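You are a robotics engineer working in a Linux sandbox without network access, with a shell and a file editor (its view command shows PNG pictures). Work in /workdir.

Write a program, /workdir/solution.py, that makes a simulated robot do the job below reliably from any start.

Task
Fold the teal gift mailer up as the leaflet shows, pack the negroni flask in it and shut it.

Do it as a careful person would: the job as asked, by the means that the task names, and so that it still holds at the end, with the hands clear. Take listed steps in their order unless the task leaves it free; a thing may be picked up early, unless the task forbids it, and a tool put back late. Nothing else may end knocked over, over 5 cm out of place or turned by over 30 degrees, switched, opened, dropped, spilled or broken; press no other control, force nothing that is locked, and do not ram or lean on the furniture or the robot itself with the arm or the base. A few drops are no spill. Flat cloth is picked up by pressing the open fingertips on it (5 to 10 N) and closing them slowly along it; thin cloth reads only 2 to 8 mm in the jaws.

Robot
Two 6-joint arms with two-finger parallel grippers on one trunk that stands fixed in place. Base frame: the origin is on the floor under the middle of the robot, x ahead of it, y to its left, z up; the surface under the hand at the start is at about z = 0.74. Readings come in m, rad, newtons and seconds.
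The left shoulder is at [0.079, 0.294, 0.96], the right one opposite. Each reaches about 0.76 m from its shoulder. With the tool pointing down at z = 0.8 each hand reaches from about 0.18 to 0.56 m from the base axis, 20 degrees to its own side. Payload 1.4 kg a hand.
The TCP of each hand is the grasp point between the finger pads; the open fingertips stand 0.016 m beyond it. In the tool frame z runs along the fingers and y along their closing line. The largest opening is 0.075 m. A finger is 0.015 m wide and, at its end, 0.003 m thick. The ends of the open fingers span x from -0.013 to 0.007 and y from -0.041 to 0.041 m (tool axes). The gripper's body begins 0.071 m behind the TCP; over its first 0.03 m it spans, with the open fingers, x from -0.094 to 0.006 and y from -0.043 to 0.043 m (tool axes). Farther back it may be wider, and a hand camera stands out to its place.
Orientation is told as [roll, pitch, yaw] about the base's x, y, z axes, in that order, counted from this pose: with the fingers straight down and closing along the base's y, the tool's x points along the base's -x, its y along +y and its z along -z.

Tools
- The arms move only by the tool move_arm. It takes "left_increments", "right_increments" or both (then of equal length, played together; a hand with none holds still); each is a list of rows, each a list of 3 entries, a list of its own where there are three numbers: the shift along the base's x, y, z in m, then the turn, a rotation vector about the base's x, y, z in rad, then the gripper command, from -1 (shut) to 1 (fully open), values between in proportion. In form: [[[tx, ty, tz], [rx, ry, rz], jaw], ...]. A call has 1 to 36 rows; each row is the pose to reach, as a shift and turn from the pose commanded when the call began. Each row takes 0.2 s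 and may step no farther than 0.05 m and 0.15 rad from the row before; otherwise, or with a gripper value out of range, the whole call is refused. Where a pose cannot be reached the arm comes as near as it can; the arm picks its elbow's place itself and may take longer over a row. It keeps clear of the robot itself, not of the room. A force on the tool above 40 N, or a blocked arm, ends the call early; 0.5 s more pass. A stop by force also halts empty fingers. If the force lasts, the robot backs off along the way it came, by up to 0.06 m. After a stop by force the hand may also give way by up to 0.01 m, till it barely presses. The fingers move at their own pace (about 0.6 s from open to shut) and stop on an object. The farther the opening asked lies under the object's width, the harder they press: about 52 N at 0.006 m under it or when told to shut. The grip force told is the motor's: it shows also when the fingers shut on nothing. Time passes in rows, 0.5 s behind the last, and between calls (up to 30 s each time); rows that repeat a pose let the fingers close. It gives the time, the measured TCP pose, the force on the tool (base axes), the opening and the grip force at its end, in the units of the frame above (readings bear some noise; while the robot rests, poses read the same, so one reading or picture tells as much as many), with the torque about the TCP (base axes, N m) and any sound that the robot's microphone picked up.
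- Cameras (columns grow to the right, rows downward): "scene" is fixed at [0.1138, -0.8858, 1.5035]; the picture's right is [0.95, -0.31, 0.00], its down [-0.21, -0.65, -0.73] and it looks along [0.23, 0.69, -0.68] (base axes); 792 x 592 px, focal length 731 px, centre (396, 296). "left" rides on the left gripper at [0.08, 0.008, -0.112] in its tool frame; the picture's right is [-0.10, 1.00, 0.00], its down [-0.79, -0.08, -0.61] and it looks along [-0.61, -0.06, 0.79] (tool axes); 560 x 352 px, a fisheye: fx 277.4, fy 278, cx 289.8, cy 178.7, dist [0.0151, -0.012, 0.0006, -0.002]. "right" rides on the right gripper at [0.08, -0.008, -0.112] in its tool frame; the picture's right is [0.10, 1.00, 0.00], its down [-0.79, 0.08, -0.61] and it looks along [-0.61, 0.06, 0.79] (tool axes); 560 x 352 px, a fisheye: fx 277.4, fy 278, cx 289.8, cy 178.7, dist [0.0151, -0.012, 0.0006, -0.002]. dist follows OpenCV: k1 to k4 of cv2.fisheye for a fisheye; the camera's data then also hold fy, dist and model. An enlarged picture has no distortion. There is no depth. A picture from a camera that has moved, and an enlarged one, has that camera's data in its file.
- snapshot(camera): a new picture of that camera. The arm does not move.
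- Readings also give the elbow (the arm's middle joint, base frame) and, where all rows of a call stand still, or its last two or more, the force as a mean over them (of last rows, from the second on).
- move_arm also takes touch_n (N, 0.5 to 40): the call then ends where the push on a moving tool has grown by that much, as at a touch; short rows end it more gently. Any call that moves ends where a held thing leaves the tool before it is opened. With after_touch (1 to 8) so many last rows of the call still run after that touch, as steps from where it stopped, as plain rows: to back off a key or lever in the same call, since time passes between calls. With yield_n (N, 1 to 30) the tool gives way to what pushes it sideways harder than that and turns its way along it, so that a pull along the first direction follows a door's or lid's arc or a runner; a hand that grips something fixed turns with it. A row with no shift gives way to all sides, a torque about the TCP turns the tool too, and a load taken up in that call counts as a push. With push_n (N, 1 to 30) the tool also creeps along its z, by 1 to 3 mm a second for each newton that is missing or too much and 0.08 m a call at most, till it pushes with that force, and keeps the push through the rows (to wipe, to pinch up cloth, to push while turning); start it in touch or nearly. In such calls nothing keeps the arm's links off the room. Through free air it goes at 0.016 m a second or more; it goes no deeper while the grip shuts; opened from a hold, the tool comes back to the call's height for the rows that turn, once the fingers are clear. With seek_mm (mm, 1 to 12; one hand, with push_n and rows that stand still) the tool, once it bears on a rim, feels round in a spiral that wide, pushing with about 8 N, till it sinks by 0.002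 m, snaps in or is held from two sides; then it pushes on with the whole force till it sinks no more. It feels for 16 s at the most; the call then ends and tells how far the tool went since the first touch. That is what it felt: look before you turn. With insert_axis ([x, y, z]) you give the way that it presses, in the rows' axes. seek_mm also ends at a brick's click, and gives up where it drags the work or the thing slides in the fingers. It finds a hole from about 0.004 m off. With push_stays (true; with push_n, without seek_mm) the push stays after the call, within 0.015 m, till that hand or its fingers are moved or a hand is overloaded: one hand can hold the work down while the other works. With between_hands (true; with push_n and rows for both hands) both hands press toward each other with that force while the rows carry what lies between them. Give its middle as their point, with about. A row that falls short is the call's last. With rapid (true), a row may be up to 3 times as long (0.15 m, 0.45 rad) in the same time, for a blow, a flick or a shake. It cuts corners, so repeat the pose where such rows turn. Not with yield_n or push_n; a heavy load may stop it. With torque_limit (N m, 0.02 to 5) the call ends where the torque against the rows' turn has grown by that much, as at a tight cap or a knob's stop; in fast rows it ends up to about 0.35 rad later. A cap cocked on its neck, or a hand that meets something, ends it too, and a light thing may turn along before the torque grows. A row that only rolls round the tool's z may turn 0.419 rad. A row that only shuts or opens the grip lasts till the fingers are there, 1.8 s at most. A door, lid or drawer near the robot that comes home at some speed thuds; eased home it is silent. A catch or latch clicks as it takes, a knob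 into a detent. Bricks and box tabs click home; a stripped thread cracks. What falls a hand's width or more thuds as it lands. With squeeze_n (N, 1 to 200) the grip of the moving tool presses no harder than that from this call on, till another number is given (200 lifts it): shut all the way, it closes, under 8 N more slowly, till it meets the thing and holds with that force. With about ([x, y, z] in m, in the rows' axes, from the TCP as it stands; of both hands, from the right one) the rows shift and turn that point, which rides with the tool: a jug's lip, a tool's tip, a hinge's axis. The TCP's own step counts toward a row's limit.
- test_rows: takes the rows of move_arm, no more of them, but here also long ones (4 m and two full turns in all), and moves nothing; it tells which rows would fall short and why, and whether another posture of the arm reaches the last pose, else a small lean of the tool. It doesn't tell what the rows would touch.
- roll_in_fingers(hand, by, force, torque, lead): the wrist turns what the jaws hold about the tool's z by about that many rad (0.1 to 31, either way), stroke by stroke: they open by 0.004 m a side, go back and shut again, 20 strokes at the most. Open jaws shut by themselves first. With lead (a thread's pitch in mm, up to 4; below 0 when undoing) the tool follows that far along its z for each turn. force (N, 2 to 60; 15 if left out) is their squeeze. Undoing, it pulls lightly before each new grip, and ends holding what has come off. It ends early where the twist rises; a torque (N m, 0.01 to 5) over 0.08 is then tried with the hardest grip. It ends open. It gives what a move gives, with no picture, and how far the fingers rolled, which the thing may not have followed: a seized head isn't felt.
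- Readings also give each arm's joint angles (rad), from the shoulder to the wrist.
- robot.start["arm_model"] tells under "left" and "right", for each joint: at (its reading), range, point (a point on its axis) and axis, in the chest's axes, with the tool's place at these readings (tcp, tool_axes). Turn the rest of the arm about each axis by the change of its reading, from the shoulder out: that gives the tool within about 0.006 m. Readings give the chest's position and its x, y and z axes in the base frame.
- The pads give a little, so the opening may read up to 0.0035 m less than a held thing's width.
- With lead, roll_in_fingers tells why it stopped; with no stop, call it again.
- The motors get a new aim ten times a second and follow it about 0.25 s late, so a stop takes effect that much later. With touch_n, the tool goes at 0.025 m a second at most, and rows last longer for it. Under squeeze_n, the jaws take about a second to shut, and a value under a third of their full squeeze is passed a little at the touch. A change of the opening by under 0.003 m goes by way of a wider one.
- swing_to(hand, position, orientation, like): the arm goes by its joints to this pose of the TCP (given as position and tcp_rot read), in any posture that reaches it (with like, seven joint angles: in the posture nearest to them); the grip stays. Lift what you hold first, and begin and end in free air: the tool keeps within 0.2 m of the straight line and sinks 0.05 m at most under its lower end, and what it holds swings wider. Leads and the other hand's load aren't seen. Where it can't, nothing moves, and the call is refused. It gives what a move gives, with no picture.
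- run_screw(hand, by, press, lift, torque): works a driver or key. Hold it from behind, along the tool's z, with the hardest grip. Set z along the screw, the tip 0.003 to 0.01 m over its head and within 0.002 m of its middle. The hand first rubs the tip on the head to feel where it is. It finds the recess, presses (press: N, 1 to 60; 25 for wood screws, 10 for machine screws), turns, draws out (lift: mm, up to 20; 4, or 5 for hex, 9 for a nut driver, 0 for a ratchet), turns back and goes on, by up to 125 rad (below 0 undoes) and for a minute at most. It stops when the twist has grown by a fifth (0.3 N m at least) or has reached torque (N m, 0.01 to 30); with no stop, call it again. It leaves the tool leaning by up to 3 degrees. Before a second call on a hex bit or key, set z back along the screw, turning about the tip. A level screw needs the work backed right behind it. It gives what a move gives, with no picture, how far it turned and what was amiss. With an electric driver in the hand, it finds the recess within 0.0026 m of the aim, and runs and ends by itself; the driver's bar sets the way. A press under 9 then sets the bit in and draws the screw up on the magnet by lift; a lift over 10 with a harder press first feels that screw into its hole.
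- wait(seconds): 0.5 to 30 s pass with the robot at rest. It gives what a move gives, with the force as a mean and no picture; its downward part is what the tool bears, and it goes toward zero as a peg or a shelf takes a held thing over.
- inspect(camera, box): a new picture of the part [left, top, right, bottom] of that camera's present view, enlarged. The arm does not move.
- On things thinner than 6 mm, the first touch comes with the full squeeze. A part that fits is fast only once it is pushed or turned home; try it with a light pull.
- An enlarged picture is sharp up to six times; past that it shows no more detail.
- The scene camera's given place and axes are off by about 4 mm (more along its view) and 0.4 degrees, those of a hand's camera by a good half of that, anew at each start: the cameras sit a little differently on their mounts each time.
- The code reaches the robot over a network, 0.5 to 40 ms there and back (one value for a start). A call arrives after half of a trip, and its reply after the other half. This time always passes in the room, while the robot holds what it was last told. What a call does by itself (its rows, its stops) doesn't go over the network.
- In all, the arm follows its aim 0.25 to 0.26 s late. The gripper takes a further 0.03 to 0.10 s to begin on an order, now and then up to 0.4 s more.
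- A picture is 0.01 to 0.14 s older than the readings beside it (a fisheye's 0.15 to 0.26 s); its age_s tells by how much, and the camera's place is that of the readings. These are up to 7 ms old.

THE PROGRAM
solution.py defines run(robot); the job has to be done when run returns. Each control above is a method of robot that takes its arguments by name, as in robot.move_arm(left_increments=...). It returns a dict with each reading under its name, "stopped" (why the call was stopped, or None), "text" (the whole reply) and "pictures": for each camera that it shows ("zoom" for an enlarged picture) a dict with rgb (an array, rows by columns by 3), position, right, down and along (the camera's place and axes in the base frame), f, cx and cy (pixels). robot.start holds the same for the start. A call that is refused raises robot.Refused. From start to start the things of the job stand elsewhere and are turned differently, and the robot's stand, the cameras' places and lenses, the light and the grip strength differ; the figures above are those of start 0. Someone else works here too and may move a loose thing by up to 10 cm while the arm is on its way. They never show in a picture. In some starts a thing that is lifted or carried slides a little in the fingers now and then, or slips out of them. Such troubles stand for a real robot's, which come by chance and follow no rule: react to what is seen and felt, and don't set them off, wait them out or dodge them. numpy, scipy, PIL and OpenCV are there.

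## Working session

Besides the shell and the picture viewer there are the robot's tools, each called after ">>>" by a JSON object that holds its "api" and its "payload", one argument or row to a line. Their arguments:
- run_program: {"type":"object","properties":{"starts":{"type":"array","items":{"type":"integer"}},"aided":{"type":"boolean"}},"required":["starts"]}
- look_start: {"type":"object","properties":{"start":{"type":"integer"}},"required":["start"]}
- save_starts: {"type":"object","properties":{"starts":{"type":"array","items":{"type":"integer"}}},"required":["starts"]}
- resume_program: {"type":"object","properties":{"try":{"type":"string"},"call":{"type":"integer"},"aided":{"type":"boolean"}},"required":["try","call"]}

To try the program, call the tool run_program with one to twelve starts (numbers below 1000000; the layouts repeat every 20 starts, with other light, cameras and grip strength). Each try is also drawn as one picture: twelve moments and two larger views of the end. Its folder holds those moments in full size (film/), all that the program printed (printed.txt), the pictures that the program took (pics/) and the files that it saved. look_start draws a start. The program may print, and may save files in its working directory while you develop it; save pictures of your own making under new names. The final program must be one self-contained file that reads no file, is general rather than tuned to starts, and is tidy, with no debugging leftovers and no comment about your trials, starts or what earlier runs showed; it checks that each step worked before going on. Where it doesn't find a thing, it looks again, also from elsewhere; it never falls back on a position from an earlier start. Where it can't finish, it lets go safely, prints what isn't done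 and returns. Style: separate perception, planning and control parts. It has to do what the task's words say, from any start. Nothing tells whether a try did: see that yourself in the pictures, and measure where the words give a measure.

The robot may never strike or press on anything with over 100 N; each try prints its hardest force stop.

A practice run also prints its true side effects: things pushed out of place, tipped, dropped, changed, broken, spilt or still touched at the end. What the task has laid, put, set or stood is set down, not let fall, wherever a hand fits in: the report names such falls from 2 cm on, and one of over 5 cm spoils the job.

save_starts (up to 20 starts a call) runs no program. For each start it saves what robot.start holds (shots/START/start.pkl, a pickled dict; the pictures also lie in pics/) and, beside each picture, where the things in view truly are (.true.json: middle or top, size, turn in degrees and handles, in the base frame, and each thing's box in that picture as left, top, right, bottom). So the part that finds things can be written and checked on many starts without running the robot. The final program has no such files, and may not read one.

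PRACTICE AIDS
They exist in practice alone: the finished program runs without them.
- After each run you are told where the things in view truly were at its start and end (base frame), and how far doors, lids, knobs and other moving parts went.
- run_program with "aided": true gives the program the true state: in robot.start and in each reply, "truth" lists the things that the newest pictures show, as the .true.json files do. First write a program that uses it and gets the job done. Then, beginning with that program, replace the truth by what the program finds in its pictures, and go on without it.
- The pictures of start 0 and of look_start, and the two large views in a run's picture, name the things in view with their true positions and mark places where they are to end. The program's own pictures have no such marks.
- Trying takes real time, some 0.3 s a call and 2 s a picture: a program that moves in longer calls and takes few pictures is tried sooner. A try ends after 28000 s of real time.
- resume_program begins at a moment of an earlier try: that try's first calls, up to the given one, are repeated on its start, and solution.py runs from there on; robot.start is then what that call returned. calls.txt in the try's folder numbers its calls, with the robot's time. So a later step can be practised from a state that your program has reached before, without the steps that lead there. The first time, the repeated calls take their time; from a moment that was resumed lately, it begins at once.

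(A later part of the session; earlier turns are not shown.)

View /tmp/m.png

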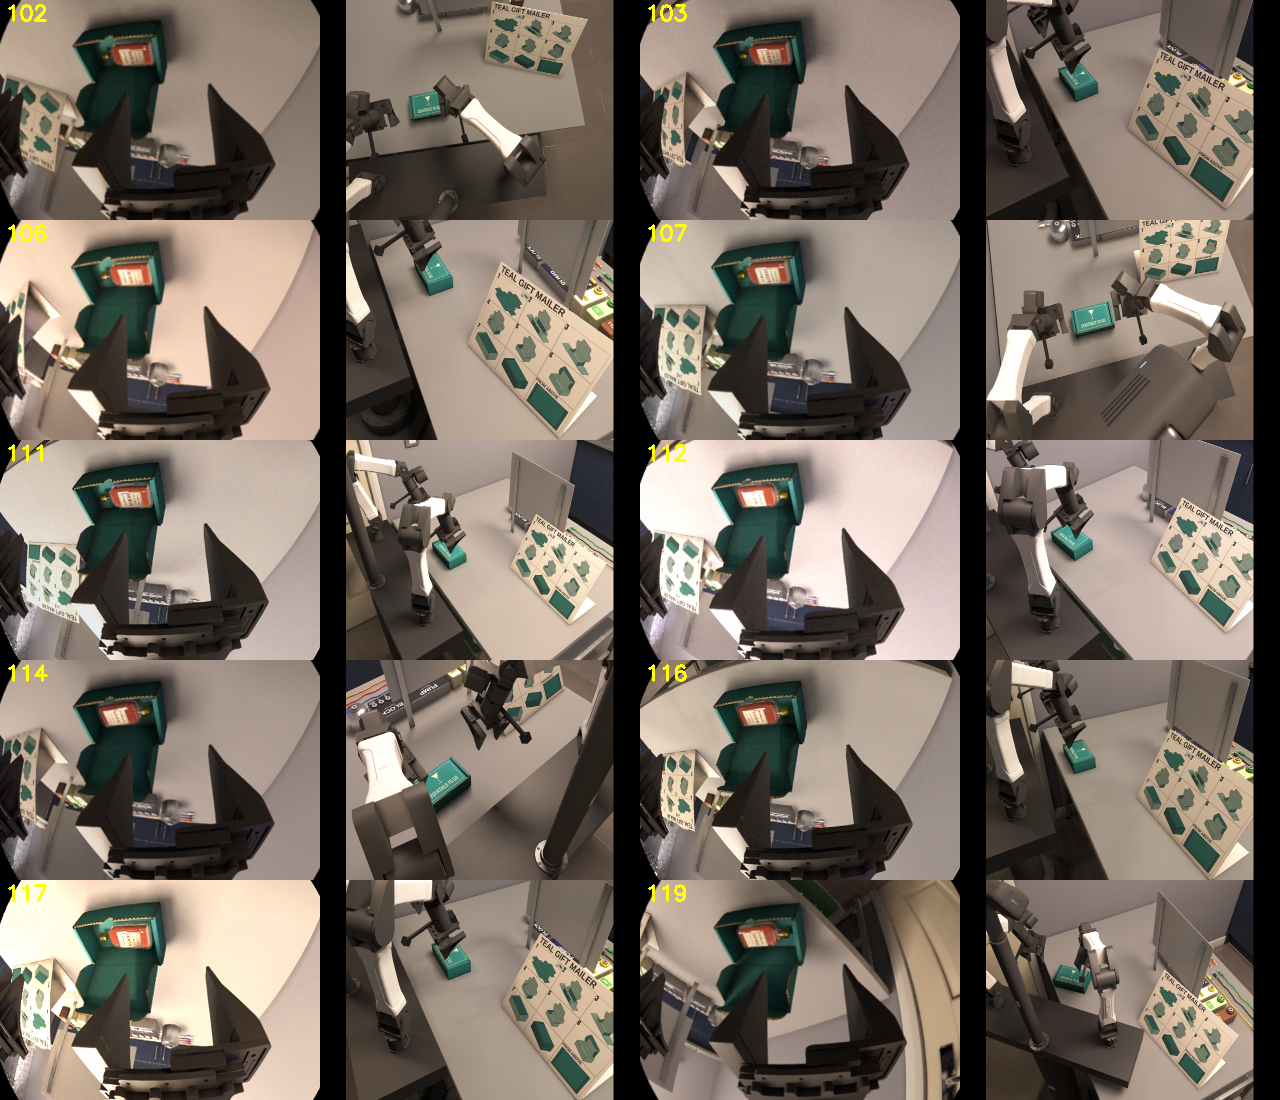

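>>> {"api": "run_program", "payload": {
  "starts": [120,121,124,125,128,129,130,133,135,138]
}}

```text
start 120: the program ran to its end; ended at 707 s after 433 calls; force stops 0; side effects: none; picture: runs/093_start120/film.png
truly, at the start (base frame, m): teal gift mailer middle [0.29, -0.026, 0.741], turned -94.0 degrees; negroni flask middle [0.45, 0.34, 0.753], turned 97.0 degrees; teal gift mailer inside top [0.294, -0.026, 0.743], turned -94.0 degrees; teal gift mailer right back ear middle [0.363, -0.144, 0.741], turned to 0.0 degrees (shut 90.0, open 0.0); teal gift mailer right outer wall middle [0.282, -0.146, 0.741], turned to -0.0 degrees (shut 90.0, open 0.0); teal gift mailer left inner wall middle [0.303, 0.156, 0.741], turned to 0.0 degrees (shut 90.0, open 0.0); teal gift mailer back wall middle [0.372, -0.031, 0.741], turned to -0.0 degrees (shut 90.0, open 0.0); teal gift mailer left wall top middle [0.301, 0.126, 0.741], turned to 0.0 degrees (shut 90.0, open 0.0); teal gift mailer right wall top middle [0.28, -0.177, 0.741], turned to 0.0 degrees (shut 90.0, open 0.0); teal gift mailer left outer wall middle [0.299, 0.095, 0.741], turned to -0.0 degrees (shut 90.0, open 0.0); teal gift mailer right inner wall middle [0.278, -0.207, 0.741], turned to 0.0 degrees (shut 90.0, open 0.0); teal gift mailer left back ear middle [0.378, 0.082, 0.741], turned to 0.0 degrees (shut 90.0, open 0.0); teal gift mailer right lid wing middle [0.445, -0.139, 0.741], turned to 0.0 degrees (shut 90.0, open 0.0); teal gift mailer right front ear middle [0.203, -0.133, 0.741], turned to -0.0 degrees (shut 90.0, open 0.0); teal gift mailer lid middle [0.451, -0.037, 0.741], turned to -0.0 degrees (shut 90.0, open 0.0); teal gift mailer front wall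 middle [0.209, -0.02, 0.741], turned to 0.0 degrees (shut 90.0, open 0.0)
truly, at the end (base frame, m): teal gift mailer right wall top middle [0.382, -0.032, 0.796], turned to 92.4 degrees (shut 90.0, open 0.0); teal gift mailer left wall top middle [0.365, 0.148, 0.797], turned to 86.3 degrees (shut 90.0, open 0.0); teal gift mailer left front ear middle [0.334, 0.145, 0.769], turned to 89.4 degrees (shut 90.0, open 0.0); teal gift mailer right lid wing middle [0.381, -0.024, 0.774], turned to 88.8 degrees (shut 90.0, open 0.0); teal gift mailer right outer wall middle [0.382, -0.035, 0.769], turned to 89.5 degrees (shut 90.0, open 0.0); teal gift mailer left lid wing middle [0.367, 0.14, 0.774], turned to 88.9 degrees (shut 90.0, open 0.0); teal gift mailer right inner wall middle [0.381, -0.028, 0.769], turned to 87.0 degrees (shut 90.0, open 0.0); teal gift mailer left outer wall middle [0.365, 0.151, 0.769], turned to 89.5 degrees (shut 90.0, open 0.0); teal gift mailer left inner wall middle [0.366, 0.144, 0.77], turned to 93.0 degrees (shut 90.0, open 0.0); teal gift mailer lid middle [0.374, 0.058, 0.794], turned to 91.2 degrees (shut 90.0, open 0.0); teal gift mailer front wall middle [0.318, 0.053, 0.769], turned to 87.2 degrees (shut 90.0, open 0.0); teal gift mailer tuck flap middle [0.322, 0.053, 0.768], turned to 88.2 degrees (shut 90.0, open 0.0)
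truly, parts that move: teal gift mailer right back ear turns from 90 (shut) to 0 (open) degrees: 0 at the start, -4.6 to 147 on the way, 89.5 at the end; teal gift mailer right outer wall turns from 90 (shut) to 0 (open) degrees: -0 at the start, -0 to 90.5 on the way, 89.5 at the end; teal gift mailer left inner wall turns from 90 (shut) to 0 (open) degrees: 0 at the start, -1.6 to 108.6 on the way, 93 at the end; teal gift mailer back wall turns from 90 (shut) to 0 (open) degrees: -0 at the start, -0.3 to 137.5 on the way, 91.3 at the end; teal gift mailer left wall top turns from 90 (shut) to 0 (open) degrees: 0 at the start, -1.6 to 97.8 on the way, 86.3 at the end; teal gift mailer right wall top turns from 90 (shut) to 0 (open) degrees: 0 at the start, 0 to 98.6 on the way, 92.4 at the end; teal gift mailer left outer wall turns from 90 (shut) to 0 (open) degrees: -0 at the start, -3.6 to 90.4 on the way, 89.5 at the end; teal gift mailer right inner wall turns from 90 (shut) to 0 (open) degrees: 0 at the start, 0 to 108.6 on the way, 87 at the end
The mailer is folded, packed and shut.

start 121: the program ran to its end; ended at 724 s after 448 calls; force stops 0; side effects: none; picture: runs/093_start121/film.png
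truly, at the start (base frame, m): teal gift mailer middle [0.278, -0.068, 0.741], turned -120.0 degrees; negroni flask middle [0.375, 0.255, 0.753], turned -74.0 degrees; teal gift mailer inside top [0.281, -0.07, 0.743], turned -120.0 degrees; teal gift mailer left inner wall middle [0.368, 0.091, 0.741], turned to 0.0 degrees (shut 90.0, open 0.0); teal gift mailer left front ear middle [0.265, 0.071, 0.741], turned to -0.0 degrees (shut 90.0, open 0.0); teal gift mailer left wall top middle [0.353, 0.064, 0.741], turned to 0.0 degrees (shut 90.0, open 0.0); teal gift mailer left outer wall middle [0.338, 0.037, 0.741], turned to -0.0 degrees (shut 90.0, open 0.0); teal gift mailer back wall middle [0.349, -0.108, 0.741], turned to -0.0 degrees (shut 90.0, open 0.0); teal gift mailer left back ear middle [0.404, -0.009, 0.741], turned to 0.0 degrees (shut 90.0, open 0.0); teal gift mailer right back ear middle [0.291, -0.206, 0.741], turned to 0.0 degrees (shut 90.0, open 0.0); teal gift mailer front wall middle [0.207, -0.027, 0.741], turned to 0.0 degrees (shut 90.0, open 0.0); teal gift mailer lid middle [0.418, -0.148, 0.741], turned to -0.0 degrees (shut 90.0, open 0.0); teal gift mailer right outer wall middle [0.218, -0.173, 0.741], turned to -0.0 degrees (shut 90.0, open 0.0); teal gift mailer right lid wing middle [0.368, -0.237, 0.741], turned to 0.0 degrees (shut 90.0, open 0.0); teal gift mailer right wall top middle [0.203, -0.199, 0.741], turned to 0.0 degrees (shut 90.0, open 0.0); teal gift mailer right front ear middle [0.152, -0.126, 0.741], turned to -0.0 degrees (shut 90.0, open 0.0)
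truly, at the end (base frame, m): teal gift mailer right wall top middle [0.386, -0.017, 0.796], turned to 92.7 degrees (shut 90.0, open 0.0); teal gift mailer left wall top middle [0.377, 0.163, 0.797], turned to 84.6 degrees (shut 90.0, open 0.0); teal gift mailer right lid wing middle [0.388, -0.009, 0.774], turned to 88.1 degrees (shut 90.0, open 0.0); teal gift mailer left lid wing middle [0.38, 0.156, 0.774], turned to 88.9 degrees (shut 90.0, open 0.0); teal gift mailer right outer wall middle [0.386, -0.02, 0.769], turned to 89.5 degrees (shut 90.0, open 0.0); teal gift mailer left outer wall middle [0.377, 0.167, 0.769], turned to 89.5 degrees (shut 90.0, open 0.0); teal gift mailer left inner wall middle [0.378, 0.16, 0.77], turned to 94.6 degrees (shut 90.0, open 0.0); teal gift mailer right inner wall middle [0.386, -0.013, 0.769], turned to 87.2 degrees (shut 90.0, open 0.0); teal gift mailer lid middle [0.384, 0.073, 0.794], turned to 92.9 degrees (shut 90.0, open 0.0); teal gift mailer front wall middle [0.327, 0.071, 0.769], turned to 89.0 degrees (shut 90.0, open 0.0); teal gift mailer tuck flap middle [0.331, 0.071, 0.768], turned to 86.5 degrees (shut 90.0, open 0.0); teal gift mailer back wall middle [0.436, 0.076, 0.769], turned to 89.7 degrees (shut 90.0, open 0.0)
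truly, parts that move: teal gift mailer left inner wall turns from 90 (shut) to 0 (open) degrees: 0 at the start, -1.6 to 110.5 on the way, 94.6 at the end; teal gift mailer left front ear turns from 90 (shut) to 0 (open) degrees: -0 at the start, -17.4 to 136.5 on the way, 89.5 at the end; teal gift mailer left wall top turns from 90 (shut) to 0 (open) degrees: 0 at the start, -1.6 to 97.3 on the way, 84.6 at the end; teal gift mailer left outer wall turns from 90 (shut) to 0 (open) degrees: -0 at the start, -2.7 to 90.6 on the way, 89.5 at the end; teal gift mailer back wall turns from 90 (shut) to 0 (open) degrees: -0 at the start, -0.1 to 137.4 on the way, 89.7 at the end; teal gift mailer left back ear turns from 90 (shut) to 0 (open) degrees: 0 at the start, -8 to 145 on the way, 89.5 at the end; teal gift mailer right back ear turns from 90 (shut) to 0 (open) degrees: 0 at the start, -4.5 to 145.8 on the way, 89.5 at the end; teal gift mailer front wall turns from 90 (shut) to 0 (open) degrees: 0 at the start, 0 to 141.7 on the way, 89 at the end
The mailer is folded, packed and shut.

start 124: the program ran to its end; ended at 763 s after 470 calls; force stops 0; side effects: none; picture: runs/093_start124/film.png
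truly, at the start (base frame, m): teal gift mailer middle [0.343, -0.178, 0.741], turned -65.0 degrees; negroni flask middle [0.522, 0.067, 0.753], turned 84.0 degrees; teal gift mailer inside top [0.347, -0.177, 0.743], turned -65.0 degrees; teal gift mailer left inner wall middle [0.267, -0.013, 0.741], turned to 0.0 degrees (shut 90.0, open 0.0); teal gift mailer left wall top middle [0.279, -0.04, 0.741], turned to 0.0 degrees (shut 90.0, open 0.0); teal gift mailer left outer wall middle [0.292, -0.068, 0.741], turned to -0.0 degrees (shut 90.0, open 0.0); teal gift mailer left back ear middle [0.368, -0.042, 0.741], turned to 0.0 degrees (shut 90.0, open 0.0); teal gift mailer left front ear middle [0.223, -0.109, 0.741], turned to -0.0 degrees (shut 90.0, open 0.0); teal gift mailer right front ear middle [0.318, -0.315, 0.741], turned to -0.0 degrees (shut 90.0, open 0.0); teal gift mailer front wall middle [0.27, -0.212, 0.741], turned to 0.0 degrees (shut 90.0, open 0.0); teal gift mailer left lid wing middle [0.448, -0.017, 0.741], turned to 0.0 degrees (shut 90.0, open 0.0); teal gift mailer right outer wall middle [0.394, -0.288, 0.741], turned to -0.0 degrees (shut 90.0, open 0.0); teal gift mailer right wall top middle [0.407, -0.316, 0.741], turned to 0.0 degrees (shut 90.0, open 0.0); teal gift mailer right inner wall middle [0.42, -0.343, 0.741], turned to 0.0 degrees (shut 90.0, open 0.0); teal gift mailer back wall middle [0.417, -0.144, 0.741], turned to -0.0 degrees (shut 90.0, open 0.0); teal gift mailer right back ear middle [0.464, -0.247, 0.741], turned to 0.0 degrees (shut 90.0, open 0.0)
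truly, at the end (base frame, m): teal gift mailer right wall top middle [0.389, -0.026, 0.796], turned to 91.6 degrees (shut 90.0, open 0.0); teal gift mailer left wall top middle [0.382, 0.154, 0.797], turned to 86.5 degrees (shut 90.0, open 0.0); teal gift mailer right lid wing middle [0.389, -0.019, 0.774], turned to 87.6 degrees (shut 90.0, open 0.0); teal gift mailer right outer wall middle [0.389, -0.029, 0.769], turned to 89.5 degrees (shut 90.0, open 0.0); teal gift mailer left lid wing middle [0.383, 0.146, 0.774], turned to 88.9 degrees (shut 90.0, open 0.0); teal gift mailer right inner wall middle [0.388, -0.023, 0.769], turned to 88.8 degrees (shut 90.0, open 0.0); teal gift mailer left outer wall middle [0.382, 0.158, 0.769], turned to 89.5 degrees (shut 90.0, open 0.0); teal gift mailer left inner wall middle [0.382, 0.15, 0.77], turned to 92.7 degrees (shut 90.0, open 0.0); teal gift mailer lid middle [0.386, 0.064, 0.794], turned to 91.2 degrees (shut 90.0, open 0.0); teal gift mailer front wall middle [0.331, 0.062, 0.769], turned to 89.0 degrees (shut 90.0, open 0.0); teal gift mailer tuck flap middle [0.334, 0.062, 0.768], turned to 88.4 degrees (shut 90.0, open 0.0); teal gift mailer back wall middle [0.439, 0.066, 0.769], turned to 91.4 degrees (shut 90.0, open 0.0)
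truly, parts that move: teal gift mailer left inner wall turns from 90 (shut) to 0 (open) degrees: 0 at the start, -1.6 to 108.5 on the way, 92.7 at the end; teal gift mailer left wall top turns from 90 (shut) to 0 (open) degrees: 0 at the start, -1.6 to 93.6 on the way, 86.5 at the end; teal gift mailer left outer wall turns from 90 (shut) to 0 (open) degrees: -0 at the start, -5.8 to 90.6 on the way, 89.5 at the end; teal gift mailer left back ear turns from 90 (shut) to 0 (open) degrees: 0 at the start, -3.6 to 139.8 on the way, 89.5 at the end; teal gift mailer left front ear turns from 90 (shut) to 0 (open) degrees: -0 at the start, -15 to 139.1 on the way, 89.5 at the end; teal gift mailer right front ear turns from 90 (shut) to 0 (open) degrees: -0 at the start, -12.2 to 146.4 on the way, 89.5 at the end; teal gift mailer front wall turns from 90 (shut) to 0 (open) degrees: 0 at the start, 0 to 140.6 on the way, 89 at the end; teal gift mailer left lid wing turns from 90 (shut) to 0 (open) degrees: 0 at the start, 0 to 150.9 on the way, 88.9 at the end
The mailer is folded, packed and shut.

start 125: the program ran to its end; ended at 747 s after 457 calls; force stops 1, the hardest at 40 N; side effects: none; picture: runs/093_start125/film.png
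truly, at the start (base frame, m): teal gift mailer middle [0.244, 0.042, 0.741], turned -101.0 degrees; negroni flask middle [0.391, 0.204, 0.753], turned 153.0 degrees; teal gift mailer inside top [0.248, 0.041, 0.743], turned -101.0 degrees; teal gift mailer back wall middle [0.324, 0.026, 0.741], turned to -0.0 degrees (shut 90.0, open 0.0); teal gift mailer right back ear middle [0.302, -0.085, 0.741], turned to 0.0 degrees (shut 90.0, open 0.0); teal gift mailer right outer wall middle [0.221, -0.077, 0.741], turned to -0.0 degrees (shut 90.0, open 0.0); teal gift mailer right wall top middle [0.216, -0.107, 0.741], turned to 0.0 degrees (shut 90.0, open 0.0); teal gift mailer front wall middle [0.164, 0.057, 0.741], turned to -0.0 degrees (shut 90.0, open 0.0); teal gift mailer lid middle [0.403, 0.012, 0.741], turned to -0.0 degrees (shut 90.0, open 0.0); teal gift mailer right front ear middle [0.144, -0.055, 0.741], turned to -0.0 degrees (shut 90.0, open 0.0); teal gift mailer right lid wing middle [0.384, -0.089, 0.741], turned to 0.0 degrees (shut 90.0, open 0.0); teal gift mailer right inner wall middle [0.21, -0.137, 0.741], turned to 0.0 degrees (shut 90.0, open 0.0); teal gift mailer left back ear middle [0.344, 0.138, 0.741], turned to -0.0 degrees (shut 90.0, open 0.0); teal gift mailer left inner wall middle [0.278, 0.221, 0.741], turned to 0.0 degrees (shut 90.0, open 0.0); teal gift mailer left outer wall middle [0.267, 0.161, 0.741], turned to 0.0 degrees (shut 90.0, open 0.0); teal gift mailer left wall top middle [0.272, 0.191, 0.741], turned to 0.0 degrees (shut 90.0, open 0.0)
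truly, at the end (base frame, m): teal gift mailer right wall top middle [0.385, -0.024, 0.796], turned to 92.9 degrees (shut 90.0, open 0.0); teal gift mailer left wall top middle [0.377, 0.157, 0.797], turned to 86.0 degrees (shut 90.0, open 0.0); teal gift mailer right lid wing middle [0.385, -0.016, 0.774], turned to 87.9 degrees (shut 90.0, open 0.0); teal gift mailer right outer wall middle [0.385, -0.027, 0.769], turned to 89.5 degrees (shut 90.0, open 0.0); teal gift mailer left lid wing middle [0.378, 0.149, 0.774], turned to 88.9 degrees (shut 90.0, open 0.0); teal gift mailer left outer wall middle [0.377, 0.16, 0.769], turned to 89.5 degrees (shut 90.0, open 0.0); teal gift mailer right inner wall middle [0.384, -0.02, 0.769], turned to 87.2 degrees (shut 90.0, open 0.0); teal gift mailer left inner wall middle [0.378, 0.153, 0.77], turned to 93.2 degrees (shut 90.0, open 0.0); teal gift mailer lid middle [0.382, 0.066, 0.794], turned to 91.5 degrees (shut 90.0, open 0.0); teal gift mailer front wall middle [0.326, 0.064, 0.769], turned to 88.9 degrees (shut 90.0, open 0.0); teal gift mailer tuck flap middle [0.33, 0.064, 0.768], turned to 87.9 degrees (shut 90.0, open 0.0); teal gift mailer back wall middle [0.434, 0.069, 0.769], turned to 91.0 degrees (shut 90.0, open 0.0); mailer leaflet middle [0.561, -0.391, 0.873], turned -105.0 degrees
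truly, parts that move: teal gift mailer back wall turns from 90 (shut) to 0 (open) degrees: -0 at the start, -0.1 to 137.2 on the way, 91 at the end; teal gift mailer right back ear turns from 90 (shut) to 0 (open) degrees: 0 at the start, -3.9 to 145.4 on the way, 89.5 at the end; teal gift mailer right outer wall turns from 90 (shut) to 0 (open) degrees: -0 at the start, -0 to 90.5 on the way, 89.5 at the end; teal gift mailer right wall top turns from 90 (shut) to 0 (open) degrees: 0 at the start, 0 to 94.3 on the way, 92.9 at the end; teal gift mailer front wall turns from 90 (shut) to 0 (open) degrees: -0 at the start, -0 to 142.3 on the way, 88.9 at the end; teal gift mailer lid turns from 90 (shut) to 0 (open) degrees: -0 at the start, -15.3 to 91.6 on the way, 91.5 at the end; teal gift mailer right front ear turns from 90 (shut) to 0 (open) degrees: -0 at the start, -16.8 to 142.8 on the way, 89.5 at the end; teal gift mailer right lid wing turns from 90 (shut) to 0 (open) degrees: 0 at the start, -0.1 to 152.9 on the way, 87.9 at the end
The mailer is folded, packed and shut.

start 128: the program ran to its end; ended at 705 s after 438 calls; force stops 0; side effects: none; picture: runs/093_start128/film.png
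truly, at the start (base frame, m): teal gift mailer middle [0.255, -0.125, 0.741], turned -122.0 degrees; negroni flask middle [0.279, 0.32, 0.753], turned 46.0 degrees; teal gift mailer inside top [0.258, -0.127, 0.743], turned -122.0 degrees; teal gift mailer back wall middle [0.324, -0.167, 0.741], turned to -0.0 degrees (shut 90.0, open 0.0); teal gift mailer left inner wall middle [0.35, 0.031, 0.741], turned to 0.0 degrees (shut 90.0, open 0.0); teal gift mailer left wall top middle [0.334, 0.005, 0.741], turned to 0.0 degrees (shut 90.0, open 0.0); teal gift mailer left back ear middle [0.382, -0.07, 0.741], turned to 0.0 degrees (shut 90.0, open 0.0); teal gift mailer lid middle [0.392, -0.209, 0.741], turned to -0.0 degrees (shut 90.0, open 0.0); teal gift mailer right back ear middle [0.264, -0.263, 0.741], turned to 0.0 degrees (shut 90.0, open 0.0); teal gift mailer front wall middle [0.186, -0.082, 0.741], turned to 0.0 degrees (shut 90.0, open 0.0); teal gift mailer left outer wall middle [0.318, -0.021, 0.741], turned to -0.0 degrees (shut 90.0, open 0.0); teal gift mailer right outer wall middle [0.191, -0.228, 0.741], turned to -0.0 degrees (shut 90.0, open 0.0); teal gift mailer left front ear middle [0.246, 0.014, 0.741], turned to -0.0 degrees (shut 90.0, open 0.0); teal gift mailer left lid wing middle [0.446, -0.123, 0.741], turned to 0.0 degrees (shut 90.0, open 0.0); teal gift mailer right lid wing middle [0.34, -0.296, 0.741], turned to 0.0 degrees (shut 90.0, open 0.0); teal gift mailer right wall top middle [0.175, -0.254, 0.741], turned to 0.0 degrees (shut 90.0, open 0.0)
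truly, at the end (base frame, m): teal gift mailer right wall top middle [0.378, -0.022, 0.796], turned to 93.4 degrees (shut 90.0, open 0.0); teal gift mailer left wall top middle [0.38, 0.158, 0.797], turned to 83.6 degrees (shut 90.0, open 0.0); teal gift mailer right lid wing middle [0.379, -0.015, 0.774], turned to 87.6 degrees (shut 90.0, open 0.0); teal gift mailer right outer wall middle [0.378, -0.026, 0.769], turned to 89.5 degrees (shut 90.0, open 0.0); teal gift mailer left lid wing middle [0.381, 0.15, 0.774], turned to 88.9 degrees (shut 90.0, open 0.0); teal gift mailer left outer wall middle [0.38, 0.162, 0.769], turned to 89.5 degrees (shut 90.0, open 0.0); teal gift mailer right inner wall middle [0.378, -0.019, 0.769], turned to 87.0 degrees (shut 90.0, open 0.0); teal gift mailer left inner wall middle [0.38, 0.154, 0.77], turned to 95.6 degrees (shut 90.0, open 0.0); teal gift mailer lid middle [0.38, 0.068, 0.794], turned to 92.2 degrees (shut 90.0, open 0.0); teal gift mailer front wall middle [0.324, 0.069, 0.769], turned to 88.4 degrees (shut 90.0, open 0.0); teal gift mailer tuck flap middle [0.328, 0.069, 0.768], turned to 87.2 degrees (shut 90.0, open 0.0); teal gift mailer back wall middle [0.433, 0.067, 0.769], turned to 90.3 degrees (shut 90.0, open 0.0)
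truly, parts that move: teal gift mailer back wall turns from 90 (shut) to 0 (open) degrees: -0 at the start, -0.2 to 137 on the way, 90.3 at the end; teal gift mailer left inner wall turns from 90 (shut) to 0 (open) degrees: 0 at the start, -1.6 to 108.4 on the way, 95.6 at the end; teal gift mailer left wall top turns from 90 (shut) to 0 (open) degrees: 0 at the start, -1.6 to 94.1 on the way, 83.6 at the end; teal gift mailer left back ear turns from 90 (shut) to 0 (open) degrees: 0 at the start, -3.8 to 144.9 on the way, 89.4 at the end; teal gift mailer lid turns from 90 (shut) to 0 (open) degrees: -0 at the start, -17.9 to 92.3 on the way, 92.2 at the end; teal gift mailer right back ear turns from 90 (shut) to 0 (open) degrees: 0 at the start, -3.7 to 144.9 on the way, 89.5 at the end; teal gift mailer front wall turns from 90 (shut) to 0 (open) degrees: 0 at the start, 0 to 140.1 on the way, 88.4 at the end; teal gift mailer left outer wall turns from 90 (shut) to 0 (open) degrees: -0 at the start, -2.9 to 91.4 on the way, 89.5 at the end
The mailer is folded, packed and shut.

start 129: the program ran to its end; ended at 733 s after 447 calls; force stops 0; side effects: none; picture: runs/093_start129/film.png
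truly, at the start (base frame, m): teal gift mailer middle [0.291, -0.1, 0.741], turned -117.0 degrees; negroni flask middle [0.364, 0.161, 0.753], turned 110.0 degrees; teal gift mailer inside top [0.294, -0.102, 0.743], turned -117.0 degrees; teal gift mailer back wall middle [0.363, -0.137, 0.741], turned to -0.0 degrees (shut 90.0, open 0.0); teal gift mailer left wall top middle [0.359, 0.035, 0.741], turned to 0.0 degrees (shut 90.0, open 0.0); teal gift mailer left inner wall middle [0.373, 0.062, 0.741], turned to 0.0 degrees (shut 90.0, open 0.0); teal gift mailer left front ear middle [0.27, 0.037, 0.741], turned to -0.0 degrees (shut 90.0, open 0.0); teal gift mailer left outer wall middle [0.345, 0.008, 0.741], turned to -0.0 degrees (shut 90.0, open 0.0); teal gift mailer lid middle [0.434, -0.173, 0.741], turned to -0.0 degrees (shut 90.0, open 0.0); teal gift mailer right back ear middle [0.311, -0.238, 0.741], turned to 0.0 degrees (shut 90.0, open 0.0); teal gift mailer right lid wing middle [0.389, -0.265, 0.741], turned to 0.0 degrees (shut 90.0, open 0.0); teal gift mailer right outer wall middle [0.236, -0.208, 0.741], turned to -0.0 degrees (shut 90.0, open 0.0); teal gift mailer left back ear middle [0.413, -0.035, 0.741], turned to 0.0 degrees (shut 90.0, open 0.0); teal gift mailer right wall top middle [0.222, -0.236, 0.741], turned to 0.0 degrees (shut 90.0, open 0.0); teal gift mailer tuck flap middle [0.502, -0.208, 0.741], turned to -0.0 degrees (shut 90.0, open 0.0); teal gift mailer left lid wing middle [0.481, -0.083, 0.741], turned to 0.0 degrees (shut 90.0, open 0.0)
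truly, at the end (base frame, m): teal gift mailer right wall top middle [0.384, -0.023, 0.796], turned to 93.6 degrees (shut 90.0, open 0.0); teal gift mailer left wall top middle [0.376, 0.157, 0.797], turned to 85.7 degrees (shut 90.0, open 0.0); teal gift mailer right lid wing middle [0.384, -0.016, 0.774], turned to 87.6 degrees (shut 90.0, open 0.0); teal gift mailer right outer wall middle [0.384, -0.026, 0.769], turned to 89.5 degrees (shut 90.0, open 0.0); teal gift mailer left lid wing middle [0.377, 0.15, 0.774], turned to 88.9 degrees (shut 90.0, open 0.0); teal gift mailer right inner wall middle [0.383, -0.02, 0.769], turned to 86.8 degrees (shut 90.0, open 0.0); teal gift mailer left outer wall middle [0.376, 0.161, 0.769], turned to 89.5 degrees (shut 90.0, open 0.0); teal gift mailer left inner wall middle [0.377, 0.154, 0.77], turned to 93.6 degrees (shut 90.0, open 0.0); teal gift mailer lid middle [0.38, 0.067, 0.794], turned to 91.2 degrees (shut 90.0, open 0.0); teal gift mailer front wall middle [0.325, 0.065, 0.769], turned to 88.4 degrees (shut 90.0, open 0.0); teal gift mailer tuck flap middle [0.329, 0.065, 0.768], turned to 88.3 degrees (shut 90.0, open 0.0)
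truly, parts that move: teal gift mailer back wall turns from 90 (shut) to 0 (open) degrees: -0 at the start, -0.1 to 137.2 on the way, 91.4 at the end; teal gift mailer left wall top turns from 90 (shut) to 0 (open) degrees: 0 at the start, -1.6 to 95.1 on the way, 85.7 at the end; teal gift mailer left inner wall turns from 90 (shut) to 0 (open) degrees: 0 at the start, -1.6 to 108.5 on the way, 93.6 at the end; teal gift mailer left front ear turns from 90 (shut) to 0 (open) degrees: -0 at the start, -14.5 to 137.2 on the way, 89.4 at the end; teal gift mailer left outer wall turns from 90 (shut) to 0 (open) degrees: -0 at the start, -4 to 90.4 on the way, 89.5 at the end; teal gift mailer lid turns from 90 (shut) to 0 (open) degrees: -0 at the start, -14.5 to 91.2 on the way, 91.2 at the end; teal gift mailer right back ear turns from 90 (shut) to 0 (open) degrees: 0 at the start, -4 to 143.7 on the way, 89.5 at the end; teal gift mailer right lid wing turns from 90 (shut) to 0 (open) degrees: 0 at the start, 0 to 152.6 on the way, 87.6 at the end
The mailer is folded, packed and shut.

start 130: the program ran to its end; ended at 842 s after 517 calls; force stops 0; side effects: none; picture: runs/093_start130/film.png
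truly, at the start (base frame, m): teal gift mailer middle [0.29, -0.128, 0.741], turned -106.0 degrees; negroni flask middle [0.362, 0.191, 0.753], turned -131.0 degrees; teal gift mailer inside top [0.294, -0.129, 0.743], turned -106.0 degrees; teal gift mailer right back ear middle [0.337, -0.259, 0.741], turned to 0.0 degrees (shut 90.0, open 0.0); teal gift mailer left front ear middle [0.244, 0.003, 0.741], turned to -0.0 degrees (shut 90.0, open 0.0); teal gift mailer left wall top middle [0.331, 0.018, 0.741], turned to 0.0 degrees (shut 90.0, open 0.0); teal gift mailer left inner wall middle [0.339, 0.048, 0.741], turned to 0.0 degrees (shut 90.0, open 0.0); teal gift mailer left outer wall middle [0.323, -0.011, 0.741], turned to -0.0 degrees (shut 90.0, open 0.0); teal gift mailer right outer wall middle [0.257, -0.244, 0.741], turned to -0.0 degrees (shut 90.0, open 0.0); teal gift mailer back wall middle [0.369, -0.15, 0.741], turned to -0.0 degrees (shut 90.0, open 0.0); teal gift mailer right wall top middle [0.249, -0.274, 0.741], turned to 0.0 degrees (shut 90.0, open 0.0); teal gift mailer right lid wing middle [0.419, -0.27, 0.741], turned to 0.0 degrees (shut 90.0, open 0.0); teal gift mailer right inner wall middle [0.241, -0.303, 0.741], turned to 0.0 degrees (shut 90.0, open 0.0); teal gift mailer lid middle [0.446, -0.171, 0.741], turned to -0.0 degrees (shut 90.0, open 0.0); teal gift mailer right front ear middle [0.182, -0.215, 0.741], turned to -0.0 degrees (shut 90.0, open 0.0); teal gift mailer left back ear middle [0.398, -0.04, 0.741], turned to 0.0 degrees (shut 90.0, open 0.0)
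truly, at the end (base frame, m): teal gift mailer left wall top middle [0.378, 0.159, 0.797], turned to 79.7 degrees (shut 90.0, open 0.0); teal gift mailer right wall top middle [0.393, -0.021, 0.796], turned to 93.1 degrees (shut 90.0, open 0.0); teal gift mailer right lid wing middle [0.392, -0.013, 0.774], turned to 87.9 degrees (shut 90.0, open 0.0); teal gift mailer left lid wing middle [0.379, 0.151, 0.774], turned to 88.9 degrees (shut 90.0, open 0.0); teal gift mailer right outer wall middle [0.393, -0.024, 0.769], turned to 89.5 degrees (shut 90.0, open 0.0); teal gift mailer left outer wall middle [0.377, 0.162, 0.769], turned to 89.6 degrees (shut 90.0, open 0.0); teal gift mailer left inner wall middle [0.378, 0.155, 0.771], turned to 99.5 degrees (shut 90.0, open 0.0); teal gift mailer right inner wall middle [0.392, -0.017, 0.769], turned to 87.0 degrees (shut 90.0, open 0.0); teal gift mailer lid middle [0.385, 0.069, 0.794], turned to 91.1 degrees (shut 90.0, open 0.0); teal gift mailer front wall middle [0.331, 0.065, 0.769], turned to 88.1 degrees (shut 90.0, open 0.0); teal gift mailer tuck flap middle [0.334, 0.065, 0.768], turned to 88.4 degrees (shut 90.0, open 0.0); teal gift mailer back wall middle [0.438, 0.074, 0.769], turned to 91.4 degrees (shut 90.0, open 0.0)
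truly, parts that move: teal gift mailer right back ear turns from 90 (shut) to 0 (open) degrees: 0 at the start, -4.2 to 146.6 on the way, 89.4 at the end; teal gift mailer left front ear turns from 90 (shut) to 0 (open) degrees: -0 at the start, -18.5 to 139.2 on the way, 89.4 at the end; teal gift mailer left wall top turns from 90 (shut) to 0 (open) degrees: 0 at the start, -1.6 to 88.9 on the way, 79.7 at the end; teal gift mailer left inner wall turns from 90 (shut) to 0 (open) degrees: 0 at the start, -1.6 to 112.5 on the way, 99.5 at the end; teal gift mailer left outer wall turns from 90 (shut) to 0 (open) degrees: -0 at the start, -5.1 to 91.2 on the way, 89.6 at the end; teal gift mailer right outer wall turns from 90 (shut) to 0 (open) degrees: -0 at the start, -0 to 90.5 on the way, 89.5 at the end; teal gift mailer back wall turns from 90 (shut) to 0 (open) degrees: -0 at the start, -0.2 to 137.3 on the way, 91.4 at the end; teal gift mailer right wall top turns from 90 (shut) to 0 (open) degrees: 0 at the start, 0 to 93.4 on the way, 93.1 at the end
The mailer is folded, packed and shut.

start 133: the program ran to its end; ended at 769 s after 461 calls; force stops 0; side effects: none; picture: runs/093_start133/film.png
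truly, at the start (base frame, m): teal gift mailer middle [0.315, -0.103, 0.741], turned -79.0 degrees; negroni flask middle [0.448, 0.085, 0.753], turned -72.0 degrees; teal gift mailer inside top [0.319, -0.103, 0.743], turned -79.0 degrees; teal gift mailer right wall top middle [0.345, -0.252, 0.741], turned to 0.0 degrees (shut 90.0, open 0.0); teal gift mailer right outer wall middle [0.339, -0.222, 0.741], turned to -0.0 degrees (shut 90.0, open 0.0); teal gift mailer right inner wall middle [0.351, -0.282, 0.741], turned to 0.0 degrees (shut 90.0, open 0.0); teal gift mailer right front ear middle [0.259, -0.23, 0.741], turned to -0.0 degrees (shut 90.0, open 0.0); teal gift mailer right back ear middle [0.416, -0.199, 0.741], turned to 0.0 degrees (shut 90.0, open 0.0); teal gift mailer front wall middle [0.235, -0.119, 0.741], turned to 0.0 degrees (shut 90.0, open 0.0); teal gift mailer back wall middle [0.395, -0.087, 0.741], turned to -0.0 degrees (shut 90.0, open 0.0); teal gift mailer right lid wing middle [0.494, -0.172, 0.741], turned to 0.0 degrees (shut 90.0, open 0.0); teal gift mailer lid middle [0.473, -0.072, 0.741], turned to -0.0 degrees (shut 90.0, open 0.0); mailer leaflet middle [0.512, -0.484, 0.873], turned -110.0 degrees; teal gift mailer left front ear middle [0.214, -0.008, 0.741], turned to -0.0 degrees (shut 90.0, open 0.0); teal gift mailer left outer wall middle [0.291, 0.015, 0.741], turned to -0.0 degrees (shut 90.0, open 0.0); teal gift mailer left back ear middle [0.371, 0.024, 0.741], turned to 0.0 degrees (shut 90.0, open 0.0)
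truly, at the end (base frame, m): teal gift mailer middle [0.388, 0.071, 0.741], turned -88.0 degrees; teal gift mailer right wall top middle [0.391, -0.019, 0.796], turned to 93.0 degrees (shut 90.0, open 0.0); teal gift mailer left wall top middle [0.385, 0.161, 0.797], turned to 85.8 degrees (shut 90.0, open 0.0); teal gift mailer right lid wing middle [0.391, -0.012, 0.774], turned to 88.3 degrees (shut 90.0, open 0.0); teal gift mailer right outer wall middle [0.391, -0.023, 0.769], turned to 89.5 degrees (shut 90.0, open 0.0); teal gift mailer right inner wall middle [0.391, -0.016, 0.769], turned to 86.8 degrees (shut 90.0, open 0.0); teal gift mailer left lid wing middle [0.385, 0.153, 0.774], turned to 88.9 degrees (shut 90.0, open 0.0); teal gift mailer left outer wall middle [0.385, 0.164, 0.769], turned to 89.5 degrees (shut 90.0, open 0.0); teal gift mailer left inner wall middle [0.385, 0.157, 0.77], turned to 93.4 degrees (shut 90.0, open 0.0); teal gift mailer lid middle [0.388, 0.071, 0.794], turned to 91.2 degrees (shut 90.0, open 0.0); teal gift mailer front wall middle [0.334, 0.069, 0.769], turned to 89.0 degrees (shut 90.0, open 0.0); teal gift mailer tuck flap middle [0.337, 0.069, 0.768], turned to 88.3 degrees (shut 90.0, open 0.0); teal gift mailer back wall middle [0.441, 0.073, 0.769], turned to 91.3 degrees (shut 90.0, open 0.0)
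truly, parts that move: teal gift mailer right wall top turns from 90 (shut) to 0 (open) degrees: 0 at the start, 0 to 98.7 on the way, 93 at the end; teal gift mailer right outer wall turns from 90 (shut) to 0 (open) degrees: -0 at the start, -0 to 90.5 on the way, 89.5 at the end; teal gift mailer right inner wall turns from 90 (shut) to 0 (open) degrees: 0 at the start, 0 to 107.4 on the way, 86.8 at the end; teal gift mailer right front ear turns from 90 (shut) to 0 (open) degrees: -0 at the start, -14.2 to 144.8 on the way, 89.5 at the end; teal gift mailer right back ear turns from 90 (shut) to 0 (open) degrees: 0 at the start, -2.9 to 146.8 on the way, 89.5 at the end; teal gift mailer front wall turns from 90 (shut) to 0 (open) degrees: 0 at the start, 0 to 141.6 on the way, 89 at the end; teal gift mailer back wall turns from 90 (shut) to 0 (open) degrees: -0 at the start, -0.1 to 136.7 on the way, 91.3 at the end; teal gift mailer right lid wing turns from 90 (shut) to 0 (open) degrees: 0 at the start, 0 to 152.7 on the way, 88.3 at the end
The mailer is folded, packed and shut.

start 135: the program ran to its end; ended at 712 s after 438 calls; force stops 0; side effects: none; picture: runs/093_start135/film.png
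truly, at the start (base frame, m): teal gift mailer middle [0.304, -0.124, 0.741], turned -80.0 degrees; negroni flask middle [0.29, 0.257, 0.753], turned 41.0 degrees; teal gift mailer inside top [0.308, -0.123, 0.743], turned -80.0 degrees; teal gift mailer back wall middle [0.384, -0.11, 0.741], turned to -0.0 degrees (shut 90.0, open 0.0); teal gift mailer left inner wall middle [0.273, 0.056, 0.741], turned to 0.0 degrees (shut 90.0, open 0.0); teal gift mailer right back ear middle [0.402, -0.222, 0.741], turned to 0.0 degrees (shut 90.0, open 0.0); teal gift mailer left wall top middle [0.278, 0.026, 0.741], turned to 0.0 degrees (shut 90.0, open 0.0); teal gift mailer right outer wall middle [0.324, -0.243, 0.741], turned to -0.0 degrees (shut 90.0, open 0.0); teal gift mailer left back ear middle [0.364, 0.002, 0.741], turned to 0.0 degrees (shut 90.0, open 0.0); teal gift mailer left outer wall middle [0.283, -0.004, 0.741], turned to -0.0 degrees (shut 90.0, open 0.0); teal gift mailer right wall top middle [0.329, -0.273, 0.741], turned to 0.0 degrees (shut 90.0, open 0.0); teal gift mailer lid middle [0.463, -0.096, 0.741], turned to -0.0 degrees (shut 90.0, open 0.0); teal gift mailer right lid wing middle [0.481, -0.197, 0.741], turned to 0.0 degrees (shut 90.0, open 0.0); teal gift mailer front wall middle [0.224, -0.137, 0.741], turned to 0.0 degrees (shut 90.0, open 0.0); teal gift mailer right inner wall middle [0.335, -0.303, 0.741], turned to 0.0 degrees (shut 90.0, open 0.0); teal gift mailer right front ear middle [0.244, -0.249, 0.741], turned to -0.0 degrees (shut 90.0, open 0.0)
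truly, at the end (base frame, m): teal gift mailer left wall top middle [0.356, 0.153, 0.797], turned to 82.7 degrees (shut 90.0, open 0.0); teal gift mailer right wall top middle [0.378, -0.026, 0.796], turned to 93.1 degrees (shut 90.0, open 0.0); teal gift mailer left lid wing middle [0.359, 0.145, 0.774], turned to 88.9 degrees (shut 90.0, open 0.0); teal gift mailer right lid wing middle [0.379, -0.019, 0.774], turned to 88.3 degrees (shut 90.0, open 0.0); teal gift mailer left outer wall middle [0.356, 0.156, 0.769], turned to 89.5 degrees (shut 90.0, open 0.0); teal gift mailer right outer wall middle [0.378, -0.03, 0.769], turned to 89.5 degrees (shut 90.0, open 0.0); teal gift mailer left inner wall middle [0.357, 0.149, 0.77], turned to 96.5 degrees (shut 90.0, open 0.0); teal gift mailer right inner wall middle [0.377, -0.023, 0.769], turned to 86.7 degrees (shut 90.0, open 0.0); teal gift mailer lid middle [0.369, 0.063, 0.794], turned to 92.9 degrees (shut 90.0, open 0.0); teal gift mailer front wall middle [0.312, 0.057, 0.769], turned to 88.1 degrees (shut 90.0, open 0.0); teal gift mailer tuck flap middle [0.317, 0.057, 0.768], turned to 86.4 degrees (shut 90.0, open 0.0); teal gift mailer back wall middle [0.421, 0.069, 0.769], turned to 89.7 degrees (shut 90.0, open 0.0)
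truly, parts that move: teal gift mailer back wall turns from 90 (shut) to 0 (open) degrees: -0 at the start, -0.1 to 137.1 on the way, 89.7 at the end; teal gift mailer left inner wall turns from 90 (shut) to 0 (open) degrees: 0 at the start, -1.6 to 106 on the way, 96.5 at the end; teal gift mailer right back ear turns from 90 (shut) to 0 (open) degrees: 0 at the start, -3.8 to 143.4 on the way, 89.4 at the end; teal gift mailer left wall top turns from 90 (shut) to 0 (open) degrees: 0 at the start, -1.6 to 95.4 on the way, 82.7 at the end; teal gift mailer right outer wall turns from 90 (shut) to 0 (open) degrees: -0 at the start, -0.1 to 90.5 on the way, 89.5 at the end; teal gift mailer left back ear turns from 90 (shut) to 0 (open) degrees: 0 at the start, -6.4 to 142.8 on the way, 89.5 at the end; teal gift mailer left outer wall turns from 90 (shut) to 0 (open) degrees: -0 at the start, -2.8 to 90.6 on the way, 89.5 at the end; teal gift mailer right wall top turns from 90 (shut) to 0 (open) degrees: 0 at the start, 0 to 98.6 on the way, 93.1 at the end
The mailer is folded, packed and shut.

start 138: the program ran to its end; ended at 828 s after 489 calls; force stops 0; side effects: none; picture: runs/093_start138/film.png
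truly, at the start (base frame, m): teal gift mailer middle [0.426, -0.072, 0.741], turned -131.0 degrees; negroni flask middle [0.61, 0.149, 0.753], turned -22.0 degrees; teal gift mailer inside top [0.429, -0.075, 0.743], turned -131.0 degrees; teal gift mailer right outer wall middle [0.347, -0.164, 0.741], turned to -0.0 degrees (shut 90.0, open 0.0); teal gift mailer right wall top middle [0.327, -0.187, 0.741], turned to 0.0 degrees (shut 90.0, open 0.0); teal gift mailer right inner wall middle [0.307, -0.21, 0.741], turned to 0.0 degrees (shut 90.0, open 0.0); teal gift mailer right back ear middle [0.413, -0.211, 0.741], turned to 0.0 degrees (shut 90.0, open 0.0); teal gift mailer right front ear middle [0.291, -0.106, 0.741], turned to -0.0 degrees (shut 90.0, open 0.0); teal gift mailer left front ear middle [0.44, 0.066, 0.741], turned to -0.0 degrees (shut 90.0, open 0.0); teal gift mailer back wall middle [0.488, -0.126, 0.741], turned to -0.0 degrees (shut 90.0, open 0.0); teal gift mailer front wall middle [0.365, -0.019, 0.741], turned to 0.0 degrees (shut 90.0, open 0.0); teal gift mailer right lid wing middle [0.483, -0.255, 0.741], turned to 0.0 degrees (shut 90.0, open 0.0); teal gift mailer lid middle [0.549, -0.178, 0.741], turned to -0.0 degrees (shut 90.0, open 0.0); teal gift mailer left outer wall middle [0.505, 0.019, 0.741], turned to -0.0 degrees (shut 90.0, open 0.0); teal gift mailer left wall top middle [0.525, 0.043, 0.741], turned to 0.0 degrees (shut 90.0, open 0.0); teal gift mailer left inner wall middle [0.545, 0.066, 0.741], turned to 0.0 degrees (shut 90.0, open 0.0)
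truly, at the end (base frame, m): teal gift mailer right wall top middle [0.395, -0.071, 0.796], turned to 92.4 degrees (shut 90.0, open 0.0); teal gift mailer left wall top middle [0.392, 0.11, 0.797], turned to 84.0 degrees (shut 90.0, open 0.0); teal gift mailer left front ear middle [0.36, 0.109, 0.769], turned to 89.4 degrees (shut 90.0, open 0.0); teal gift mailer right lid wing middle [0.395, -0.063, 0.774], turned to 88.6 degrees (shut 90.0, open 0.0); teal gift mailer right outer wall middle [0.395, -0.074, 0.769], turned to 89.5 degrees (shut 90.0, open 0.0); teal gift mailer right inner wall middle [0.395, -0.067, 0.769], turned to 87.1 degrees (shut 90.0, open 0.0); teal gift mailer left lid wing middle [0.392, 0.102, 0.774], turned to 88.9 degrees (shut 90.0, open 0.0); teal gift mailer left outer wall middle [0.392, 0.113, 0.769], turned to 89.5 degrees (shut 90.0, open 0.0); teal gift mailer left inner wall middle [0.392, 0.106, 0.77], turned to 95.2 degrees (shut 90.0, open 0.0); teal gift mailer lid middle [0.394, 0.019, 0.794], turned to 91.2 degrees (shut 90.0, open 0.0); teal gift mailer front wall middle [0.338, 0.018, 0.769], turned to 87.1 degrees (shut 90.0, open 0.0); teal gift mailer tuck flap middle [0.342, 0.018, 0.768], turned to 88.3 degrees (shut 90.0, open 0.0); teal gift mailer back wall middle [0.447, 0.02, 0.769], turned to 91.4 degrees (shut 90.0, open 0.0); mailer leaflet middle [0.233, -0.533, 0.873], turned -135.0 degrees
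truly, parts that move: teal gift mailer right outer wall turns from 90 (shut) to 0 (open) degrees: -0 at the start, -0 to 90.5 on the way, 89.5 at the end; teal gift mailer right wall top turns from 90 (shut) to 0 (open) degrees: 0 at the start, 0 to 98.3 on the way, 92.4 at the end; teal gift mailer right inner wall turns from 90 (shut) to 0 (open) degrees: 0 at the start, 0 to 108.1 on the way, 87.1 at the end; teal gift mailer right back ear turns from 90 (shut) to 0 (open) degrees: 0 at the start, -3.5 to 133.6 on the way, 89.5 at the end; teal gift mailer right front ear turns from 90 (shut) to 0 (open) degrees: -0 at the start, -19.6 to 154.5 on the way, 89.4 at the end; teal gift mailer left front ear turns from 90 (shut) to 0 (open) degrees: -0 at the start, -21.2 to 134.2 on the way, 89.4 at the end; teal gift mailer back wall turns from 90 (shut) to 0 (open) degrees: -0 at the start, -0 to 137 on the way, 91.4 at the end; teal gift mailer front wall turns from 90 (shut) to 0 (open) degrees: 0 at the start, 0 to 143.3 on the way, 87.1 at the end
The mailer is folded, packed and shut.
```

```bash
cd /workdir && cmp solution.py runs/093_start130/solution.py && echo same && python - <<'E'
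import glob,cv2,numpy as np
rows=[]
for d in sorted(glob.glob('runs/093_*')):
    p=sorted(glob.glob(d+'/pics/*_left.png'))
    ims=[cv2.resize(cv2.imread(x)[:240,40:390],(320,220)) for x in (p[-2],p[-1])]
    im=np.hstack(ims); cv2.putText(im,d[-3:],(5,20),0,0.7,(0,255,255),2); rows.append(im)
cv2.imwrite('/tmp/m2.png',np.vstack([np.hstack(rows[i:i+2]) for i in range(0,10,2)]))
E
grep -v -E "move_arm$|snapshot$|wait$|swing_to$|test_rows$" runs/093_start125/calls.txt | head
```

```text
same
```

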